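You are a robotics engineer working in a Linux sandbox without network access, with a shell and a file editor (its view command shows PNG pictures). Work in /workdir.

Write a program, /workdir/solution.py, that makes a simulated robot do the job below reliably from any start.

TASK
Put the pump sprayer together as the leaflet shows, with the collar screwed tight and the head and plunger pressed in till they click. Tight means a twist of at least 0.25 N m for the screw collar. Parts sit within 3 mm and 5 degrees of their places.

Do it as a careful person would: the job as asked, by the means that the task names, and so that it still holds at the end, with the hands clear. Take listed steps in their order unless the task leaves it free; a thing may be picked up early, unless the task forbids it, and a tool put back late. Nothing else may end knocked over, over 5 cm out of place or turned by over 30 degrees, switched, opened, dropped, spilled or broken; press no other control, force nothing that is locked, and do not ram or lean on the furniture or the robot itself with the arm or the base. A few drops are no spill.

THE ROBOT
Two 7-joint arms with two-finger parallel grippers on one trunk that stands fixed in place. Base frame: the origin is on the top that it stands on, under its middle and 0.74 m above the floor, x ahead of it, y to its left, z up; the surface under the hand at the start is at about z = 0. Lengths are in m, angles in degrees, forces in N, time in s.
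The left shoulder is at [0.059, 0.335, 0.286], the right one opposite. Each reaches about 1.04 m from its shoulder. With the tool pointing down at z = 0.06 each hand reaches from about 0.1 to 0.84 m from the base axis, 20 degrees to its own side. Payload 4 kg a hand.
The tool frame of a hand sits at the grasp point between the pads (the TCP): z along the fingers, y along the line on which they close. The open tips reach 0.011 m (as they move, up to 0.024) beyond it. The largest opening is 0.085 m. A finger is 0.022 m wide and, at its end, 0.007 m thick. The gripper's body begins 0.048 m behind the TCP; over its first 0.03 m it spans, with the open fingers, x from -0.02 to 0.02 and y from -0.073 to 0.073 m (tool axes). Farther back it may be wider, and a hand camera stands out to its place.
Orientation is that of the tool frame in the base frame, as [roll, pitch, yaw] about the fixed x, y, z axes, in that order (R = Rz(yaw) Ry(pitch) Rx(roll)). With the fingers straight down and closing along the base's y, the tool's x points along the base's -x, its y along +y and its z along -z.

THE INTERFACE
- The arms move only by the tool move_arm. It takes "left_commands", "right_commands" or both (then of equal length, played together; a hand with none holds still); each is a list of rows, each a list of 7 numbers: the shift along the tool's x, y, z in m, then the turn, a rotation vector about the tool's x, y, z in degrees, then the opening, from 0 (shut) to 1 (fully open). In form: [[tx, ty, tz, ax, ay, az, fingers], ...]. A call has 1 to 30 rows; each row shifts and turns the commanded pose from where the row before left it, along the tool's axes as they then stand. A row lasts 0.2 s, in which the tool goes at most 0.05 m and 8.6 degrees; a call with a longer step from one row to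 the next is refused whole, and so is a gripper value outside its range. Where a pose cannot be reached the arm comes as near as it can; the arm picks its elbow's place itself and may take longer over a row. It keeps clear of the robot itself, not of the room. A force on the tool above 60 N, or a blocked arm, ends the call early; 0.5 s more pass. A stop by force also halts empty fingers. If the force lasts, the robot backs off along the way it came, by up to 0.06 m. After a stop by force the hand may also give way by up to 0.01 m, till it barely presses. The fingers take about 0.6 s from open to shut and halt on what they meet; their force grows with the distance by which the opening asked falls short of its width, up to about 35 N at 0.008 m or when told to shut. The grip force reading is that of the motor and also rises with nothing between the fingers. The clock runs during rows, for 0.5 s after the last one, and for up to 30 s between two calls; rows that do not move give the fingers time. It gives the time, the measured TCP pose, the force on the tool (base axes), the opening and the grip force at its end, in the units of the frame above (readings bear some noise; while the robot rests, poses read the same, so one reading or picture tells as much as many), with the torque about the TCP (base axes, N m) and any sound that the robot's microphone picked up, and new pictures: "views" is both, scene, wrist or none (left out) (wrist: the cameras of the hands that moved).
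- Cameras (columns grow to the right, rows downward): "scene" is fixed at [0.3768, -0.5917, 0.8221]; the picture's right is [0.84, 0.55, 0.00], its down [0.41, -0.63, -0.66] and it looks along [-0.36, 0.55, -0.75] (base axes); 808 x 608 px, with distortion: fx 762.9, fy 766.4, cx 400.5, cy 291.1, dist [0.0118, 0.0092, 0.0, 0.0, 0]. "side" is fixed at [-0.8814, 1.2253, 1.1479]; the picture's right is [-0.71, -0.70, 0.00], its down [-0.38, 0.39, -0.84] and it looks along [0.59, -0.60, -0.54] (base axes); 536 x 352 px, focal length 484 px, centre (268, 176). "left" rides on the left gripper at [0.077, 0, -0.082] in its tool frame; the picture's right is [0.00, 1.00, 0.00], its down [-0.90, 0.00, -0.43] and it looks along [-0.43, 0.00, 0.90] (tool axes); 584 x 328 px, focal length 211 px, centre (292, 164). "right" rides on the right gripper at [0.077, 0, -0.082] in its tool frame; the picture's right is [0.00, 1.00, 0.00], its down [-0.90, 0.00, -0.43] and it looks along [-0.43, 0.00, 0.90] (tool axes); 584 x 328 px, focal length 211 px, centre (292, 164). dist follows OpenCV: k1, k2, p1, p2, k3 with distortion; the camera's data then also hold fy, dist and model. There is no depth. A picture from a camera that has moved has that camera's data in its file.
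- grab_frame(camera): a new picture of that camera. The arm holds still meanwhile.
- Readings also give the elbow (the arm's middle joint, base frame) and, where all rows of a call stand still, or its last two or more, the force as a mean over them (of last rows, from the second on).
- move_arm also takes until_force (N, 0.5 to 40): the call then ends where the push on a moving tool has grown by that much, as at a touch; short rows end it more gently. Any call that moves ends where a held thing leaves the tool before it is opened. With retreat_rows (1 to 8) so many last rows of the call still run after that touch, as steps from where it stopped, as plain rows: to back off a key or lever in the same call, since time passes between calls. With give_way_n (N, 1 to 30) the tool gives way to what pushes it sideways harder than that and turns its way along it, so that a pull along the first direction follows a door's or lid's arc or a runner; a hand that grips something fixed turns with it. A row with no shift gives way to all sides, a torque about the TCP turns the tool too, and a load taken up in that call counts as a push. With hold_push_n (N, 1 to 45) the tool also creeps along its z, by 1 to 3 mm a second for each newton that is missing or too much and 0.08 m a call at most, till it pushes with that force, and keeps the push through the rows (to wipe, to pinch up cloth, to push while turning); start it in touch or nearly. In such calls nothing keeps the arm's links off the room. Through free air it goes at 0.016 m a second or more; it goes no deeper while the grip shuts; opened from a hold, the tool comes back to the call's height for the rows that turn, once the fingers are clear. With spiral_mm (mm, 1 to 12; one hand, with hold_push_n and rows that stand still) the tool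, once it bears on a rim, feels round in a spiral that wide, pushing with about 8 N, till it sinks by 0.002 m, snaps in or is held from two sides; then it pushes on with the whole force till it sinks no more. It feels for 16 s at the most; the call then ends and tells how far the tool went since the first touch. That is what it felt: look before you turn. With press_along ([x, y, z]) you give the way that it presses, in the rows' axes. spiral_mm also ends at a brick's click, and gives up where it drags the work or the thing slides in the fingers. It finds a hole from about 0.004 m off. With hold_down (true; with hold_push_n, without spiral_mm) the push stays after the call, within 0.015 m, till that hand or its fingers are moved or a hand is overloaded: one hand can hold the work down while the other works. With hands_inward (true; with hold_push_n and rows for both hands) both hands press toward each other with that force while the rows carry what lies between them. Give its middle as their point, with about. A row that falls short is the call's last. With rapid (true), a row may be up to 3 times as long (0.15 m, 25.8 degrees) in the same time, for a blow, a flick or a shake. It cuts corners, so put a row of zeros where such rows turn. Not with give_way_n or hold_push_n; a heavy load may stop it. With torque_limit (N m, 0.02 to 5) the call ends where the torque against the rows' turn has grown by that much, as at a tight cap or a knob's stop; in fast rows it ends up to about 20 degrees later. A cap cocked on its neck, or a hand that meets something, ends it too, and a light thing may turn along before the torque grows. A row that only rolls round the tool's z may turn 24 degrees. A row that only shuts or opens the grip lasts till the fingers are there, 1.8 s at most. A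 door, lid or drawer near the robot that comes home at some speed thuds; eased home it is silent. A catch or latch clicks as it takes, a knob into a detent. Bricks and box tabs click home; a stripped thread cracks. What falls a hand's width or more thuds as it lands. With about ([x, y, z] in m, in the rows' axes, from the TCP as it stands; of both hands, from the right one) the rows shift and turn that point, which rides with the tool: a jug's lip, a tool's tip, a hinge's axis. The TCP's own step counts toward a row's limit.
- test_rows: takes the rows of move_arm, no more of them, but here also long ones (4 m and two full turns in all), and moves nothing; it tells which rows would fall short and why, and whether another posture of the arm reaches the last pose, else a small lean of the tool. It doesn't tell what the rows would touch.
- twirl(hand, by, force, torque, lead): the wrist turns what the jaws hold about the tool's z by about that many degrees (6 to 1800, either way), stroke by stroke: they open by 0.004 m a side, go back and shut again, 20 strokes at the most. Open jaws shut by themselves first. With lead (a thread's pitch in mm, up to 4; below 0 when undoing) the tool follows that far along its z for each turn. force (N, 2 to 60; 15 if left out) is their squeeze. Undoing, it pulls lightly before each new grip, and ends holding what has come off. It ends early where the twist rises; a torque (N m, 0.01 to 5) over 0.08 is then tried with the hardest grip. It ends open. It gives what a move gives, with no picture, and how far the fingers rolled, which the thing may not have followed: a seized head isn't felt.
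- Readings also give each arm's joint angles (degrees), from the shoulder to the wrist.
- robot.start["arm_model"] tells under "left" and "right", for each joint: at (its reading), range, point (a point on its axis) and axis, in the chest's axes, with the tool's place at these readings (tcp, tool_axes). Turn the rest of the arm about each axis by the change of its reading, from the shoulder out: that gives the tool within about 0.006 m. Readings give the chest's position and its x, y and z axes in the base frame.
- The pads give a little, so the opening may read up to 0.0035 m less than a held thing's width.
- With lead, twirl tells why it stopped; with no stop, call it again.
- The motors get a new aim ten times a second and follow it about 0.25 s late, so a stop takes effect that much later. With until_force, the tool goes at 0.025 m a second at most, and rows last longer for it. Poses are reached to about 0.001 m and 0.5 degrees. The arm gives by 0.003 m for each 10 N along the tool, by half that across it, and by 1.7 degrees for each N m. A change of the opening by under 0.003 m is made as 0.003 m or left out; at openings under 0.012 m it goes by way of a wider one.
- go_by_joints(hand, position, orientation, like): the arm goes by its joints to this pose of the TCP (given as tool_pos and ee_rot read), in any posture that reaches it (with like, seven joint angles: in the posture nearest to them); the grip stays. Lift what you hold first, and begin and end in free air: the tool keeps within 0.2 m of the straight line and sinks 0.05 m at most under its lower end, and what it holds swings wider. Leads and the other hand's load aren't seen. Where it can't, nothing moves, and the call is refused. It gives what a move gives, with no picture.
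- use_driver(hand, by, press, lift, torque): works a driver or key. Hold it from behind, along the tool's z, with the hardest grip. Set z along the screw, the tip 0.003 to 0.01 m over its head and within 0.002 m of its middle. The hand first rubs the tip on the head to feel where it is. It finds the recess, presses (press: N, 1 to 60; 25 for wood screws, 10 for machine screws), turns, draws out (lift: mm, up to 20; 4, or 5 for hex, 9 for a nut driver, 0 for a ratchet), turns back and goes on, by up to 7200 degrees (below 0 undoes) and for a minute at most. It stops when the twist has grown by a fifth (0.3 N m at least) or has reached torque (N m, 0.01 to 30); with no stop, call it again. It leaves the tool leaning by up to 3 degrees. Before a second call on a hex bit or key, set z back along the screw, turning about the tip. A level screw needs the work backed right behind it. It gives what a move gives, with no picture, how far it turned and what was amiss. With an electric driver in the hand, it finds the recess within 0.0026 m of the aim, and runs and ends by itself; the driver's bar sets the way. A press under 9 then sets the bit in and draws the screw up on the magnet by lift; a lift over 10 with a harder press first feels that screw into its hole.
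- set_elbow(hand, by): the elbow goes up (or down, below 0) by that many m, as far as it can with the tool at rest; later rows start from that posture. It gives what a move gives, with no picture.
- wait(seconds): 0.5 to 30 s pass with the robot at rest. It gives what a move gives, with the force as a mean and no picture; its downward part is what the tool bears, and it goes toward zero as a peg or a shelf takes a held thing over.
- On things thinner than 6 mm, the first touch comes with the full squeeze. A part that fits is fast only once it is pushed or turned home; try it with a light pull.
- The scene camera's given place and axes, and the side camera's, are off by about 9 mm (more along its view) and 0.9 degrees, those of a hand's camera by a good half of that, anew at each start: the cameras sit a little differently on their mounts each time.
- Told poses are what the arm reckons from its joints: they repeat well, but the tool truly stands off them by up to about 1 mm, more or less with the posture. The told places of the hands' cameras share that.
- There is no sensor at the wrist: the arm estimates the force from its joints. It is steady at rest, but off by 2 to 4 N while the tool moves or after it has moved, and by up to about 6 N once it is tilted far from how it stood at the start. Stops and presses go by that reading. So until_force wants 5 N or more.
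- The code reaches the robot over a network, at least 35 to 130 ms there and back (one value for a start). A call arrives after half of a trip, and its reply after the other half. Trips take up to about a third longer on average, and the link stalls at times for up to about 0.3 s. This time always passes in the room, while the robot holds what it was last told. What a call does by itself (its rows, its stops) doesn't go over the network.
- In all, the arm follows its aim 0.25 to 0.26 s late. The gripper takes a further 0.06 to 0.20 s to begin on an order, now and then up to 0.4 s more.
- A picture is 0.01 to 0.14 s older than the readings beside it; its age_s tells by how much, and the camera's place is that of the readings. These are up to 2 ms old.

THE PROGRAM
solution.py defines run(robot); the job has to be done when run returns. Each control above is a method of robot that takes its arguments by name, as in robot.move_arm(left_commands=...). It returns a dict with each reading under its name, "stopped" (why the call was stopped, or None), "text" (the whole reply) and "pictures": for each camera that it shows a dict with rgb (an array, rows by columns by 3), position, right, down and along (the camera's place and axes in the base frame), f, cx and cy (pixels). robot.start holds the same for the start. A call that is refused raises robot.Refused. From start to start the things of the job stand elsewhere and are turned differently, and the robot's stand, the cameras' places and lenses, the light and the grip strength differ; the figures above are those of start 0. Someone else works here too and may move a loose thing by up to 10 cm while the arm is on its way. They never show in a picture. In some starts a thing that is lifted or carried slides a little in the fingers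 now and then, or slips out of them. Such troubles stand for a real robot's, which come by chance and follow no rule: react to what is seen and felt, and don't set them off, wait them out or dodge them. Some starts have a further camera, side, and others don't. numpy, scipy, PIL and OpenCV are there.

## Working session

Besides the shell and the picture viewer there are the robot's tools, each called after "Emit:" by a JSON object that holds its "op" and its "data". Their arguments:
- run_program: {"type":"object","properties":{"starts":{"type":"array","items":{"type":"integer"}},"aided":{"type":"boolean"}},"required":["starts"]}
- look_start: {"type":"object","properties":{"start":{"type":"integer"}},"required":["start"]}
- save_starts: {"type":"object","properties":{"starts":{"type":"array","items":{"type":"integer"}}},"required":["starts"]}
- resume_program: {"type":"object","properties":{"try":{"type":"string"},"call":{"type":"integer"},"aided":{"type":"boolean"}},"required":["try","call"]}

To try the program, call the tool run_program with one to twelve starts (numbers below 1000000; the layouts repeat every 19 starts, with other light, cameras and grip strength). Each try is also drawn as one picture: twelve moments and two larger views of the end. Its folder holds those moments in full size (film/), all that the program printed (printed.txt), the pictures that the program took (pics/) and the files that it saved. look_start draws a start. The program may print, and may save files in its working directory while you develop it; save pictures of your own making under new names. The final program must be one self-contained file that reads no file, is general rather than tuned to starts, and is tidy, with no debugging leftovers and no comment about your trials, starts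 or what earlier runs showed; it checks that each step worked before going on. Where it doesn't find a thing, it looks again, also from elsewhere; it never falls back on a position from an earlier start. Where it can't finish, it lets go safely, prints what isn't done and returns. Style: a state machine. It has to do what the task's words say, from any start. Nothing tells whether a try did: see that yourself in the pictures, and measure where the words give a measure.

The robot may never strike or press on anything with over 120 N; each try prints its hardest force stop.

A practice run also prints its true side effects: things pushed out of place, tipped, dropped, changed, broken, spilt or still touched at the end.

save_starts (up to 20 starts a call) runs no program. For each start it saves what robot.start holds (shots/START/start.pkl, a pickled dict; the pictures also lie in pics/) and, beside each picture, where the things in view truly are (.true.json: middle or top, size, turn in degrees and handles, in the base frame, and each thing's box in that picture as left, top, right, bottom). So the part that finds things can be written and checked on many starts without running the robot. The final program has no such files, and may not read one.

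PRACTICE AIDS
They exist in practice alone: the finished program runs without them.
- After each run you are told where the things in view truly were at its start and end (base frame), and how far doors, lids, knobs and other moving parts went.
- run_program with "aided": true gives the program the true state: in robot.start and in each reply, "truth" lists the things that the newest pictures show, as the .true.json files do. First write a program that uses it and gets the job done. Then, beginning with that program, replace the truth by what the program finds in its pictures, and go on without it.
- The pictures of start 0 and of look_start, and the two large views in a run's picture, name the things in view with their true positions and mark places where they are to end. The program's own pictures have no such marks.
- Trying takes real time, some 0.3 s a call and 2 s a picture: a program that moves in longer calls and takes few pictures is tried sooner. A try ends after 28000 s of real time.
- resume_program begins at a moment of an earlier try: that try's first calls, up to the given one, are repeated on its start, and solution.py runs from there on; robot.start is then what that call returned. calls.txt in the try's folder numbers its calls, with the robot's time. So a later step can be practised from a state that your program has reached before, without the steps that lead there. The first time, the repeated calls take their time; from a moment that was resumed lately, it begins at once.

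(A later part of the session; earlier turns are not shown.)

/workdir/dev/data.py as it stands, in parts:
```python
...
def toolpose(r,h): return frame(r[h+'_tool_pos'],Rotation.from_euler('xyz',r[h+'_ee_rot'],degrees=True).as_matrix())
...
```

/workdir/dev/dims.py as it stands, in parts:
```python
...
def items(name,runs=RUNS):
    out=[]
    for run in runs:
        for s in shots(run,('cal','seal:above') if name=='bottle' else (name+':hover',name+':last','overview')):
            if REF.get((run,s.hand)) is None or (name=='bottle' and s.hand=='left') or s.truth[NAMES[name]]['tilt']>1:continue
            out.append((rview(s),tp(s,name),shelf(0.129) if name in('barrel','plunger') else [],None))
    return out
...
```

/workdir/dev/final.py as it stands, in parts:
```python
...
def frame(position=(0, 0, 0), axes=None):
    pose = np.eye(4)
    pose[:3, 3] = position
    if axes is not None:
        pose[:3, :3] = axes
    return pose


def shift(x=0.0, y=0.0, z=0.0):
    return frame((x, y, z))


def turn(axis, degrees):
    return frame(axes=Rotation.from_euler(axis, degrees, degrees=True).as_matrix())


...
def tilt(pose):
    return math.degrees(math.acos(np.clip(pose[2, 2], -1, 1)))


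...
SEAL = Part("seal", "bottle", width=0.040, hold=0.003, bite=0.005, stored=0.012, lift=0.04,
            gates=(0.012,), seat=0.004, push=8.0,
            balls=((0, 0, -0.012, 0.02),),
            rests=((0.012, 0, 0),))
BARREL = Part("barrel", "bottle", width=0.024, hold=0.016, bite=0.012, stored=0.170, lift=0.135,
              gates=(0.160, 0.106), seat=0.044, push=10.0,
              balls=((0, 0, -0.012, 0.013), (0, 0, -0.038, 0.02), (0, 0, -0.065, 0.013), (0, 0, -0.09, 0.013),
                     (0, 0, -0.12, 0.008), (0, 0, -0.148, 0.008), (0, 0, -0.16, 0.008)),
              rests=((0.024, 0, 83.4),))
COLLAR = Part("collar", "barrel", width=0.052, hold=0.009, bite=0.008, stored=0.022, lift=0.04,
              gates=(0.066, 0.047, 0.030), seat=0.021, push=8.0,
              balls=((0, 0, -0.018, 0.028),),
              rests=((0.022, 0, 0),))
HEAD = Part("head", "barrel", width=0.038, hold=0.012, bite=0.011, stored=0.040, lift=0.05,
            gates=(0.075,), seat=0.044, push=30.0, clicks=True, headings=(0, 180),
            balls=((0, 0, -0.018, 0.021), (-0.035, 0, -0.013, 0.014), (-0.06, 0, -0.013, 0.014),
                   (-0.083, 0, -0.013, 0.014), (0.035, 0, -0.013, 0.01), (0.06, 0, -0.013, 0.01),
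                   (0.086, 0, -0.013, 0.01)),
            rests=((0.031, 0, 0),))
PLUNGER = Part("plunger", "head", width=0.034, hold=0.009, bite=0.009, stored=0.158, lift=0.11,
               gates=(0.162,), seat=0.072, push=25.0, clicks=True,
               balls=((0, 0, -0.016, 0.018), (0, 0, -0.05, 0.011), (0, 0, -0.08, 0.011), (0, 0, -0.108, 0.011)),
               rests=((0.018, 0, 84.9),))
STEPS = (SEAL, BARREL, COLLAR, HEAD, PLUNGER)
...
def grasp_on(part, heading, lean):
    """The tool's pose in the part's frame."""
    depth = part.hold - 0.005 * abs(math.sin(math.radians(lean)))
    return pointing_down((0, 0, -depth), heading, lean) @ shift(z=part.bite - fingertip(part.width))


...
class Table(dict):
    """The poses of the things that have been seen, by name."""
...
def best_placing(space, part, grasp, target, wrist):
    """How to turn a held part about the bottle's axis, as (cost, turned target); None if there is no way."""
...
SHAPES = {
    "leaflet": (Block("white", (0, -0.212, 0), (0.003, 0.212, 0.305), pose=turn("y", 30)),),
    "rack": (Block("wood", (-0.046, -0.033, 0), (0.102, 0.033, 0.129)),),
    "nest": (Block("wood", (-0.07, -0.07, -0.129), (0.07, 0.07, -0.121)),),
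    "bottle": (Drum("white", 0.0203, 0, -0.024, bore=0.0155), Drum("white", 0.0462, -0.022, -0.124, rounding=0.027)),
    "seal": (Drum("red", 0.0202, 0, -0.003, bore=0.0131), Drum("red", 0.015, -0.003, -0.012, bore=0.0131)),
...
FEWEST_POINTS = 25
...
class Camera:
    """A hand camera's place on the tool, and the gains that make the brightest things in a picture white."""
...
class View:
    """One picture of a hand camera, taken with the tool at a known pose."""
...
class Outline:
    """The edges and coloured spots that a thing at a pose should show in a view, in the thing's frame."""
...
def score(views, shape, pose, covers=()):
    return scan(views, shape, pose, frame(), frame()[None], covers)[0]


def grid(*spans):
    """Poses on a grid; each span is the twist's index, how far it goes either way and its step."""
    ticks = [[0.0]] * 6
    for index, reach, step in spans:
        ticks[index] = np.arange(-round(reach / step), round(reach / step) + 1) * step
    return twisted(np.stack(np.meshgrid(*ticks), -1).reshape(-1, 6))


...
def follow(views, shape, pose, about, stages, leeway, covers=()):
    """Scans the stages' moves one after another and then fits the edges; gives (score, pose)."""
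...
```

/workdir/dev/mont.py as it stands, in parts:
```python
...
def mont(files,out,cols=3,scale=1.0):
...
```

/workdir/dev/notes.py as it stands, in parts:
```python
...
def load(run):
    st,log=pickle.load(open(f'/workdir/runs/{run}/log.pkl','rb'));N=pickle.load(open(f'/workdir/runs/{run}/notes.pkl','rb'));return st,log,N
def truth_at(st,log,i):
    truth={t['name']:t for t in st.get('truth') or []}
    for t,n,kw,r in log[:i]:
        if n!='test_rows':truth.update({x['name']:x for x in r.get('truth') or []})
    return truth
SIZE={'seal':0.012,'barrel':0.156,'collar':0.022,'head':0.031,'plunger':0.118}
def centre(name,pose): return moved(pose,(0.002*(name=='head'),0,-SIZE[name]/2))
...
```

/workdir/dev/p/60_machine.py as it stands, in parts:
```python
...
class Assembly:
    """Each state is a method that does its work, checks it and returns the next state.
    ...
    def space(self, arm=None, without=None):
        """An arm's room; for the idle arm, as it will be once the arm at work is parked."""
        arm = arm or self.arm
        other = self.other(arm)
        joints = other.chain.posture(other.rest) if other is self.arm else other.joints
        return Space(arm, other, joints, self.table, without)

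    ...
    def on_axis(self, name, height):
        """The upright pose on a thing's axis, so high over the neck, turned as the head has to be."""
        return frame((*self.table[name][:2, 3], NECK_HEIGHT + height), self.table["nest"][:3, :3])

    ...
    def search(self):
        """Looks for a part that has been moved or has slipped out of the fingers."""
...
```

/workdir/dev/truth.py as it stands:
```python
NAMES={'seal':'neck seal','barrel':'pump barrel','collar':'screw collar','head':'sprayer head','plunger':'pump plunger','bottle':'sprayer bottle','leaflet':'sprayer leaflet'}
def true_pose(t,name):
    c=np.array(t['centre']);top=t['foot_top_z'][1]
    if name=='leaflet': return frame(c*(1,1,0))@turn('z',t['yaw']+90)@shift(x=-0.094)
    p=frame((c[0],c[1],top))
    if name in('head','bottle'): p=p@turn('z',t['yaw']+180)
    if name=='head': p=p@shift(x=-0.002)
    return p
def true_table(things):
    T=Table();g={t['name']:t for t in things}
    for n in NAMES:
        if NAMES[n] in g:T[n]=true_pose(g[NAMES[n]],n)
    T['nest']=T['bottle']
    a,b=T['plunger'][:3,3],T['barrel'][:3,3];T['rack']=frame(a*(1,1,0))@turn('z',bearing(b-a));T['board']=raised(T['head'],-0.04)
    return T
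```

```bash
cd /workdir; export OMP_NUM_THREADS=1; python - <<'E'
exec(open('dev/notes.py').read().split("if __name__")[0])
import glob
sys.path.insert(0,'dev');from mont import mont
ims=[]
for f in sorted(glob.glob('runs/022*/notes.pkl')):
    run=f.split('/')[1];st,log,N=load(run);T=truth_at(st,log,len(log))
    print(run[9:],*['%s z%.3f t%d|'%(k[:4],T[v]['centre'][2],T[v]['tilt']) for k,v in NAMES.items() if k in SIZE])
    p=[r['pictures'] for t,n,kw,r in log if t=='lookout' and r.get('pictures')][0]
    im=cv2.imdecode(np.frombuffer(list(p.values())[0]['png'],np.uint8),1)[...,::-1]
    ims.append(cv2.resize(im[:270,60:524],None,fx=1.1,fy=1.1))
mont(ims,'/workdir/v/a.png',3)
E
```

```text
200 seal z0.006 t0| barr z0.016 t83| coll z0.011 t0| head z0.019 t90| plun z0.013 t85|
201 seal z0.006 t0| barr z0.015 t84| coll z-0.834 t90| head z0.025 t56| plun z0.017 t90|
202 seal z0.006 t180| barr z0.016 t83| coll z0.011 t180| head z0.019 t90| plun z0.059 t0|
203 seal z0.006 t0| barr z0.016 t83| coll z0.011 t0| head z0.019 t90| plun z0.059 t0|
204 seal z0.006 t180| barr z-0.724 t83| coll z0.011 t0| head z0.027 t5| plun z0.047 t50|
205 seal z0.006 t180| barr z0.016 t83| coll z0.011 t0| head z0.017 t4| plun z0.013 t85|
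206 seal z0.006 t0| barr z0.018 t87| coll z0.011 t0| head z0.016 t180| plun z0.013 t85|
207 seal z0.020 t90| barr z0.015 t84| coll z0.011 t0| head z0.019 t90| plun z0.013 t85|
```

View /workdir/v/a.png

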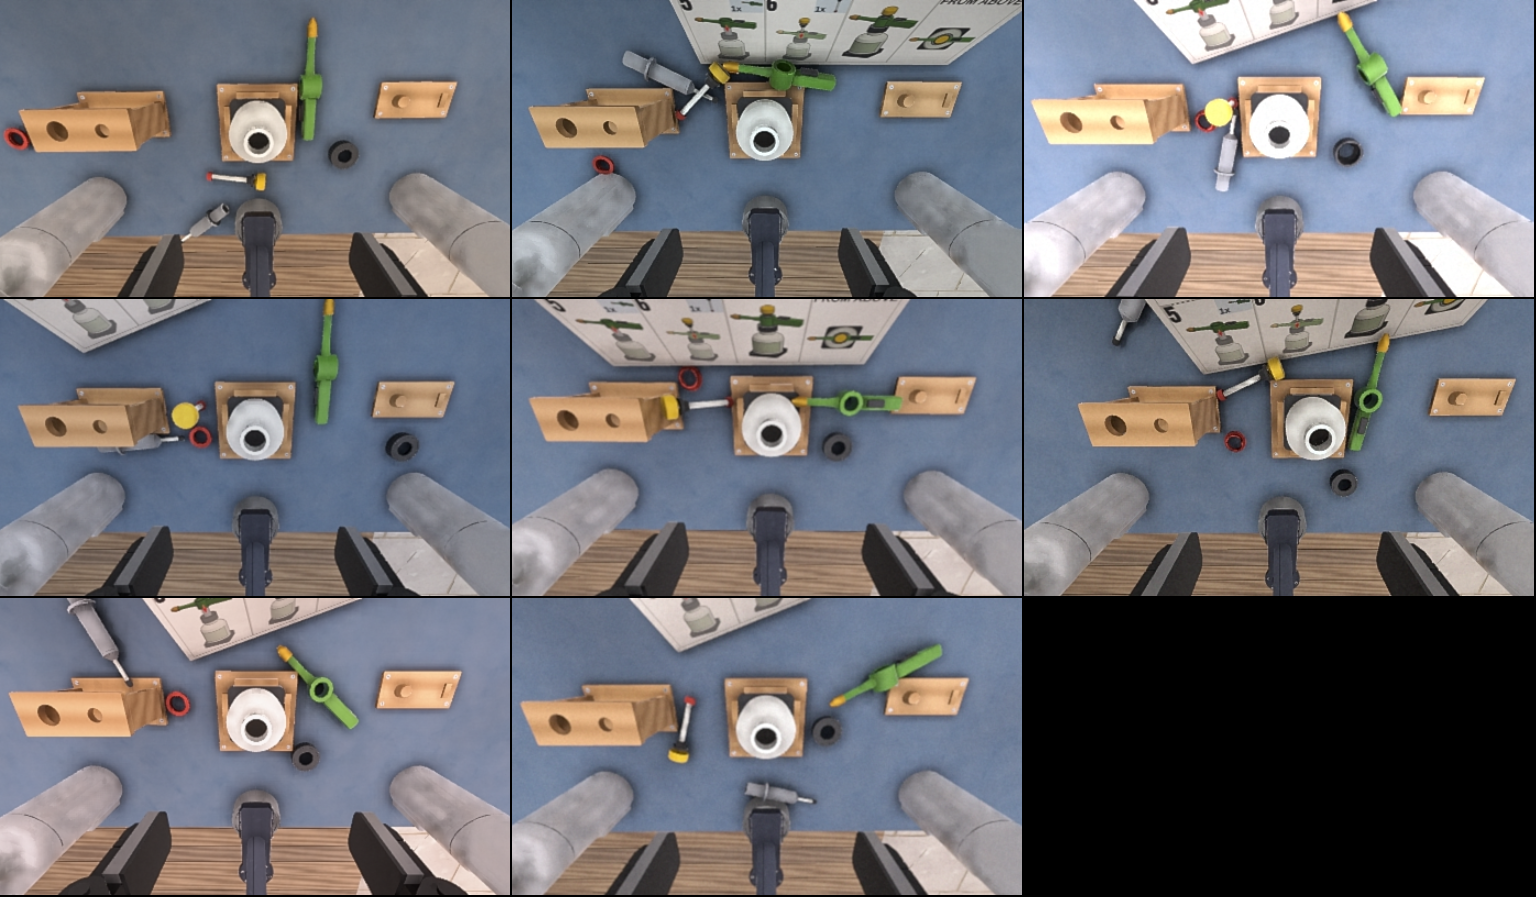

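```bash
cd /workdir; export OMP_NUM_THREADS=1; cat dev/data.py | head -60; cat > dev/sim.py <<'E'
"""offline stand-ins: an Assembly with the table of a logged run"""
exec(open('/workdir/dev/notes.py').read().split("if __name__")[0])
class Stub:
    class Refused(Exception):pass
    def __init__(s,start):s.start=start
def assembly(run,k=1):
    st,log,N=load(run);A=Assembly(Stub(st));n=N[k]
    A.link.readings=[x[3] for x in log[:n['i']] if 'left_tool_pos' in x[3]][-1]
    A.table=Table(n['table']);A.arm=A.arms[n['arm']=='right'];A.stores={p:N[1]['table'][p.name] for p in STEPS}
    for a in A.arms:
        c=Camera.__new__(Camera);c.mount=c.told_mount=N[1]['mounts'][a.side];c.gains=N[1]['gains'][a.side];a.camera=c
    return A,st,log,N
def logview(A,r):
    side,p=list(r['pictures'].items())[0];p=dict(p,rgb=cv2.imdecode(np.frombuffer(p['png'],np.uint8),1))
    return View(p,A.arms[side=='right'].camera,toolpose(r,side),r[side+'_gripper_width'])
E
python - <<'E'
exec(open('dev/sim.py').read())
for run in('022_start200','022_start201','021_start133','021_start142'):
    A,*_=assembly(run)
    for part in (BARREL,PLUNGER,COLLAR,SEAL,HEAD):
        for arm in A.arms:
            sp=A.space(arm,part);o=[]
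            for lean in range(-90,91,10):
                b=best_placing(sp,part,grasp_on(part,0,lean),A.on_axis('bottle',0),0)
                o.append('  - ' if b is None else '%4.1f'%b[0])
            if part in(BARREL,HEAD) or run=='022_start200':print(run[9:],part.name[:4],arm.side[0],*o)
E
```

```text
import glob,pickle,sys,time,os
os.environ['OMP_NUM_THREADS']='1'
for f in sorted(glob.glob('/workdir/dev/p/[1-5]*.py'))+['/workdir/dev/truth.py']:exec(open(f).read())
sys.path.insert(0,'/workdir/dev');from mont import mont
from multiprocessing import Pool
np.set_printoptions(precision=4,suppress=True,linewidth=220)
RUNS=sorted(os.path.basename(os.path.dirname(f)) for f in glob.glob('/workdir/runs/01[26]_*/log.pkl'))
def toolpose(r,h): return frame(r[h+'_tool_pos'],Rotation.from_euler('xyz',r[h+'_ee_rot'],degrees=True).as_matrix())
def dec(p): return {**p,'rgb':cv2.imdecode(np.frombuffer(p['png'],np.uint8),1)}
class Shot: pass
def shots(run,tags=('',),hand=None):
    st,log=pickle.load(open(f'/workdir/runs/{run}/log.pkl','rb'));out=[];truth={t['name']:t for t in st.get('truth') or []};cams={}
    for i,(t,n,kw,r) in enumerate(log):
        if n!='test_rows':truth={**truth,**{x['name']:x for x in r.get('truth') or []}}
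        for h,p in (r.get('pictures') or {}).items():
            if h in('left','right') and h not in cams:
                cams[h]=Camera(dec(p),toolpose(r,h))
            if h in('left','right') and any(x in t for x in tags) and hand in(None,h):
                s=Shot();s.run=run;s.i=i+1;s.tag=t;s.hand=h;s.pic=dec(p);s.tool=toolpose(r,h);s.width=r[h+'_gripper_width'];s.truth=truth;s.r=r;s.start=st;s.cam=cams[h];out.append(s)
    return out
def view(s,mount=None):
    if mount is not None:s.cam.mount=mount
    v=View(s.pic,s.cam,s.tool,s.width);v.s=s;return v
def tp(s,name): return true_pose(s.truth[NAMES[name]],name)
def draw(v,items,k=3,crop=None,label=''):
    im=cv2.resize(v.s.pic['rgb'][...,::-1],None,fx=k,fy=k,interpolation=cv2.INTER_CUBIC);allp=[]
    for o in items:
        px=v.project(moved(o.pose,o.points));allp.append(px)
        for p in px:cv2.circle(im,tuple(np.rint(((p+0.5)*k-0.5)*16).astype(int)),10 if k>2 else 6,(255,255,0),-1,cv2.LINE_AA,4)
    if crop:
        a=np.vstack(allp) if len(np.vstack(allp)) else np.array([[292,164.]]);c=(a.min(0)+a.max(0))/2;w,h=crop if isinstance(crop,tuple) else (crop,crop)
        x0=int(np.clip(c[0]-w/2,0,584-w));y0=int(np.clip(c[1]-h/2,0,328-h));im=im[int(y0*k):int((y0+h)*k),int(x0*k):int((x0+w)*k)].copy()
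    cv2.putText(im,f"s{v.s.run.split('start')[1]} {v.s.i} {label}",(3,13),0,0.45,(0,255,255),1,cv2.LINE_AA);return im
REF=pickle.load(open('/workdir/dev/refmounts.pkl','rb')) if os.path.exists('/workdir/dev/refmounts.pkl') else {}
def rview(s): return view(s,REF[s.run,s.hand])
def shelf(z): return [(Block('wood',(-1,-1,-0.05),(1,1,z)),frame())]Traceback (most recent call last):
  File "<stdin>", line 3, in <module>
  File "<string>", line 7, in assembly
NameError: name 'Assembly' is not defined. Did you mean: 'assembly'?
```

```bash
cd /workdir; export OMP_NUM_THREADS=1; sed -i 's/dev\/p\/\[1-5\]/dev\/p\/[1-6]/' dev/data.py; cat > dev/t_lean.py <<'E'
exec(open('dev/sim.py').read())
print('          ',*['%4d'%l for l in range(-90,91,10)])
for run in('022_start200','022_start201','021_start133','021_start142'):
    A,*_=assembly(run)
    for part in (BARREL,PLUNGER,COLLAR,SEAL,HEAD):
        for arm in A.arms:
            sp=A.space(arm,part);o=[]
            if not(part in(BARREL,HEAD) or run=='022_start200'):continue
            for lean in range(-90,91,10):
                b=best_placing(sp,part,grasp_on(part,0,lean),A.on_axis('bottle',0),0)
                o.append('  - ' if b is None else '%4.1f'%b[0])
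            print(run[9:],part.name[:4],arm.side[0],*o)
E
time python dev/t_lean.py
```

```text
            -90  -80  -70  -60  -50  -40  -30  -20  -10    0   10   20   30   40   50   60   70   80   90
200 barr l  1.2  0.7  0.1  0.1  0.1  0.0  0.0  0.0  0.0  0.0  0.0  0.0  0.1  0.4  0.5  0.6  0.6   -    - 
200 barr r  0.0  0.0  0.1  0.1  0.1  0.0  0.0  0.0  0.0  0.0  0.0  0.0  0.1  0.4  0.5  0.6  0.6   -    - 
200 plun l  0.9  0.0  0.1  0.1  0.1  0.0  0.0  0.0  0.0  0.0  0.0  0.0  0.1  0.3  0.5  0.6  0.6  0.7   - 
200 plun r  0.0  0.0  0.1  0.1  0.1  0.0  0.0  0.0  0.0  0.0  0.0  0.0  0.1  0.3  0.5  0.6  0.6  0.7   - 
200 coll l  1.1  0.7  0.0  0.0  0.0  0.0  0.0  0.0  0.0  0.0  0.0  0.0  0.2  0.5  0.6  0.6  0.7   -    - 
200 coll r  0.0  0.0  0.0  0.0  0.0  0.0  0.0  0.0  0.0  0.0  0.0  0.0  0.2  0.5  0.6  0.6  0.7   -   1.0
200 seal l  0.9  0.2  0.0  0.0  0.0  0.0  0.0  0.0  0.0  0.0  0.0  0.0  0.2  0.5  0.6  0.6  0.7   -    - 
200 seal r  0.0  0.0  0.0  0.0  0.0  0.0  0.0  0.0  0.0  0.0  0.0  0.0  0.2  0.5  0.6  0.6  0.7  1.3  0.9
200 head l   -    -    -    -    -    -   0.5  0.4  0.5  0.6  0.7  0.7  0.7  0.8  0.8   -    -    -    - 
200 head r   -    -    -    -   0.0  0.0  0.0  0.0  0.0  0.0  0.1  0.1  0.4   -    -    -    -    -    - 
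201 barr l   -   1.4  0.1  0.1  0.1  0.0  0.0  0.0  0.0  0.0  0.0  0.0  0.1  0.4  0.5  0.6  0.6   -    - 
201 barr r  2.9  0.6  0.1  0.1  0.1  0.0  0.0  0.0  0.0  0.0  0.0  0.0  0.1  0.4  0.5  0.6  0.6   -    - 
201 head l   -    -    -    -    -    -   0.5  0.4  0.5  0.6  0.7  0.7  0.7  0.8  0.8   -    -    -    - 
201 head r   -    -    -    -   0.0  0.0  0.0  0.0  0.0  0.0  0.1  0.1  0.4   -    -    -    -    -    - 
133 barr l  1.6  1.0  0.0  0.0  0.0  0.0  0.0  0.0  0.0  0.0  0.0  0.2  0.3  0.5  0.6  0.7   -    -    - 
133 barr r   -    -   1.8  0.1  0.1  0.1  0.0  0.0  0.0  0.0  0.0  0.0  0.1  0.3  0.5  0.6   -    -    - 
133 head l   -    -    -    -    -    -    -   0.9  0.6  0.7  0.7  0.8  0.8  0.8  0.8   -    -    -    - 
133 head r   -    -    -    -    -   1.8  0.0  0.0  0.0  0.0  0.0  0.0  0.1   -    -    -    -    -    - 
142 barr l  1.3  1.1  0.1  0.1  0.1  0.1  0.1  0.0  0.0  0.0  0.0  0.0  0.0  0.2  0.4  0.5  0.6  0.8   - 
142 barr r  0.0  0.0  0.0  0.0  0.0  0.0  0.0  0.0  0.0  0.0  0.0  0.2  0.3  0.5  0.6  0.7  0.7  0.8   - 
142 head l   -    -    -    -    -   0.1  0.3  0.5  0.6  0.7  0.7  0.8  0.8   -    -    -    -    -    - 
142 head r   -    -    -   0.9  0.0  0.0  0.0  0.0  0.0  0.1  0.1  0.7   -    -    -    -    -    -    - 
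real	0m17.743s
user	0m17.466s
sys	0m0.168s
```

```bash
cd /workdir; export OMP_NUM_THREADS=1; cat > dev/t_fallen.py <<'E'
exec(open('/workdir/dev/sim.py').read())
RESTS={'seal':((0.012,0,0),(0,0,180),(0.02,0,90)),'collar':((0.022,0,0),(0,0,180),(0.026,0,90)),
 'barrel':((0.024,0,83.4),(0.072,0,64),(0.112,0,46),(0.013,0,100)),
 'plunger':((0.018,0,84.9),(0.118,0,0),(0.056,0,65),(0.084,0,47),(0.016,0,102)),
 'head':((0.031,0,0),(0,180,0),(0.019,90,0),(0.019,-90,0))}
def rating(views,name,pose,covers):
    return np.mean(sorted(score([v],SHAPES[name],pose,covers) for v in views)[-3:])
def settle(views,name,pose,covers):
    shape=SHAPES[name]
    views=[v for v in views if len(Outline(v,shape,pose,covers).points)>=FEWEST_POINTS]
    if not views:return 0,pose
    shifts=grid(*[(a,0.012,0.002) for a in range(3)]);turns=grid(*[(a,15,3) for a in (3,4,5)])
    for _ in range(2):
        about=frame(centre(name,pose))
        pose=follow(views,shape,pose,about,[shifts,turns],(0.01,0.01,0.01,10,10,10),covers)[1]
    return rating(views,name,pose,covers),pose
def job(a):
    run,name=a;A,st,log,N=assembly(run);T=truth_at(st,log,len(log));tr=T[NAMES[name]]
    if tr['centre'][2]<0:return None
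    views=[logview(A,r) for t,n,kw,r in log if t=='lookout' and r.get('pictures')]
    for p in STEPS:A.table.pop(p.name)
    covers=A.table.covers(name);t0=time.process_time();out=[]
    for h,x,y in RESTS[name]:
        fit,pose=search(views[:3],name,[shift(z=h)@turn('x',x)@turn('y',y)],covers)
        if pose is None:continue
        f2,p2=settle(views,name,pose,covers)
        out.append((f2,fit,rating(views,name,pose,covers),np.linalg.norm(centre(name,p2)-tr['centre'])*1e3,tilt(p2),x+y,p2))
    out.sort(key=lambda o:-o[0])
    return f"{run[9:]} {name} t{tr['tilt']} {time.process_time()-t0:.0f}s "+' | '.join('%.2f(%.2f %.2f) e%.0f t%.0f s%d'%o[:6] for o in out[:3])
if __name__=='__main__':
    runs=sorted(f.split('/')[3] for f in glob.glob('/workdir/runs/022*/notes.pkl'))
    with Pool(2) as P:
        for o in P.imap(job,[(r,n) for n in sys.argv[1].split(',') for r in runs]):
            if o:print(o,flush=True)
E
time timeout 570 python dev/t_fallen.py seal,collar,plunger,head
```

```text
200 seal t0 5s 0.81(0.41 0.27) e6 t108 s90 | 0.48(0.47 0.31) e7 t1 s0 | 0.34(0.32 0.23) e5 t172 s180
201 seal t0 7s 0.95(0.95 0.55) e0 t3 s0 | 0.75(0.55 0.57) e17 t102 s90 | 0.73(0.81 0.72) e6 t167 s180
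202 seal t180 10s 0.77(0.77 0.70) e7 t8 s0 | 0.72(0.82 0.80) e3 t171 s180 | 0.60(0.35 0.26) e12 t57 s90
203 seal t0 13s 1.00(1.00 1.00) e1 t2 s0 | 0.91(0.99 0.89) e4 t169 s180 | 0.75(0.43 0.30) e3 t146 s90
204 seal t180 10s 0.78(0.69 0.69) e2 t169 s180 | 0.76(0.60 0.70) e7 t7 s0 | 0.33(0.28 0.25) e11 t74 s90
205 seal t180 11s 0.82(0.90 0.80) e1 t176 s180 | 0.75(0.78 0.82) e10 t2 s0 | 0.42(0.40 0.10) e5 t98 s90
206 seal t0 11s 0.98(0.98 0.98) e6 t174 s180 | 0.98(1.00 0.97) e1 t2 s0 | 0.85(0.50 0.37) e5 t159 s90
207 seal t90 2s 0.21(0.28 0.18) e453 t105 s90
200 collar t0 187s 0.93(0.93 0.93) e1 t0 s0 | 0.67(0.67 0.65) e3 t160 s180 | 0.64(0.67 0.57) e20 t92 s90
202 collar t180 239s 0.88(0.87 0.88) e1 t179 s180 | 0.82(0.77 0.70) e8 t21 s0 | 0.38(0.43 0.43) e252 t99 s90
203 collar t0 157s 0.81(0.84 0.82) e1 t1 s0 | 0.62(0.59 0.59) e2 t165 s180 | 0.46(0.39 0.46) e386 t96 s90
204 collar t0 59s 0.85(0.81 0.84) e1 t1 s0 | 0.66(0.76 0.65) e353 t92 s90 | 0.55(0.55 0.47) e1 t179 s180
205 collar t0 75s 0.88(0.87 0.88) e2 t1 s0 | 0.62(0.60 0.61) e3 t173 s180 | 0.60(0.57 0.65) e287 t90 s90
real	9m30.017s
user	0m0.433s
sys	0m0.133s
```

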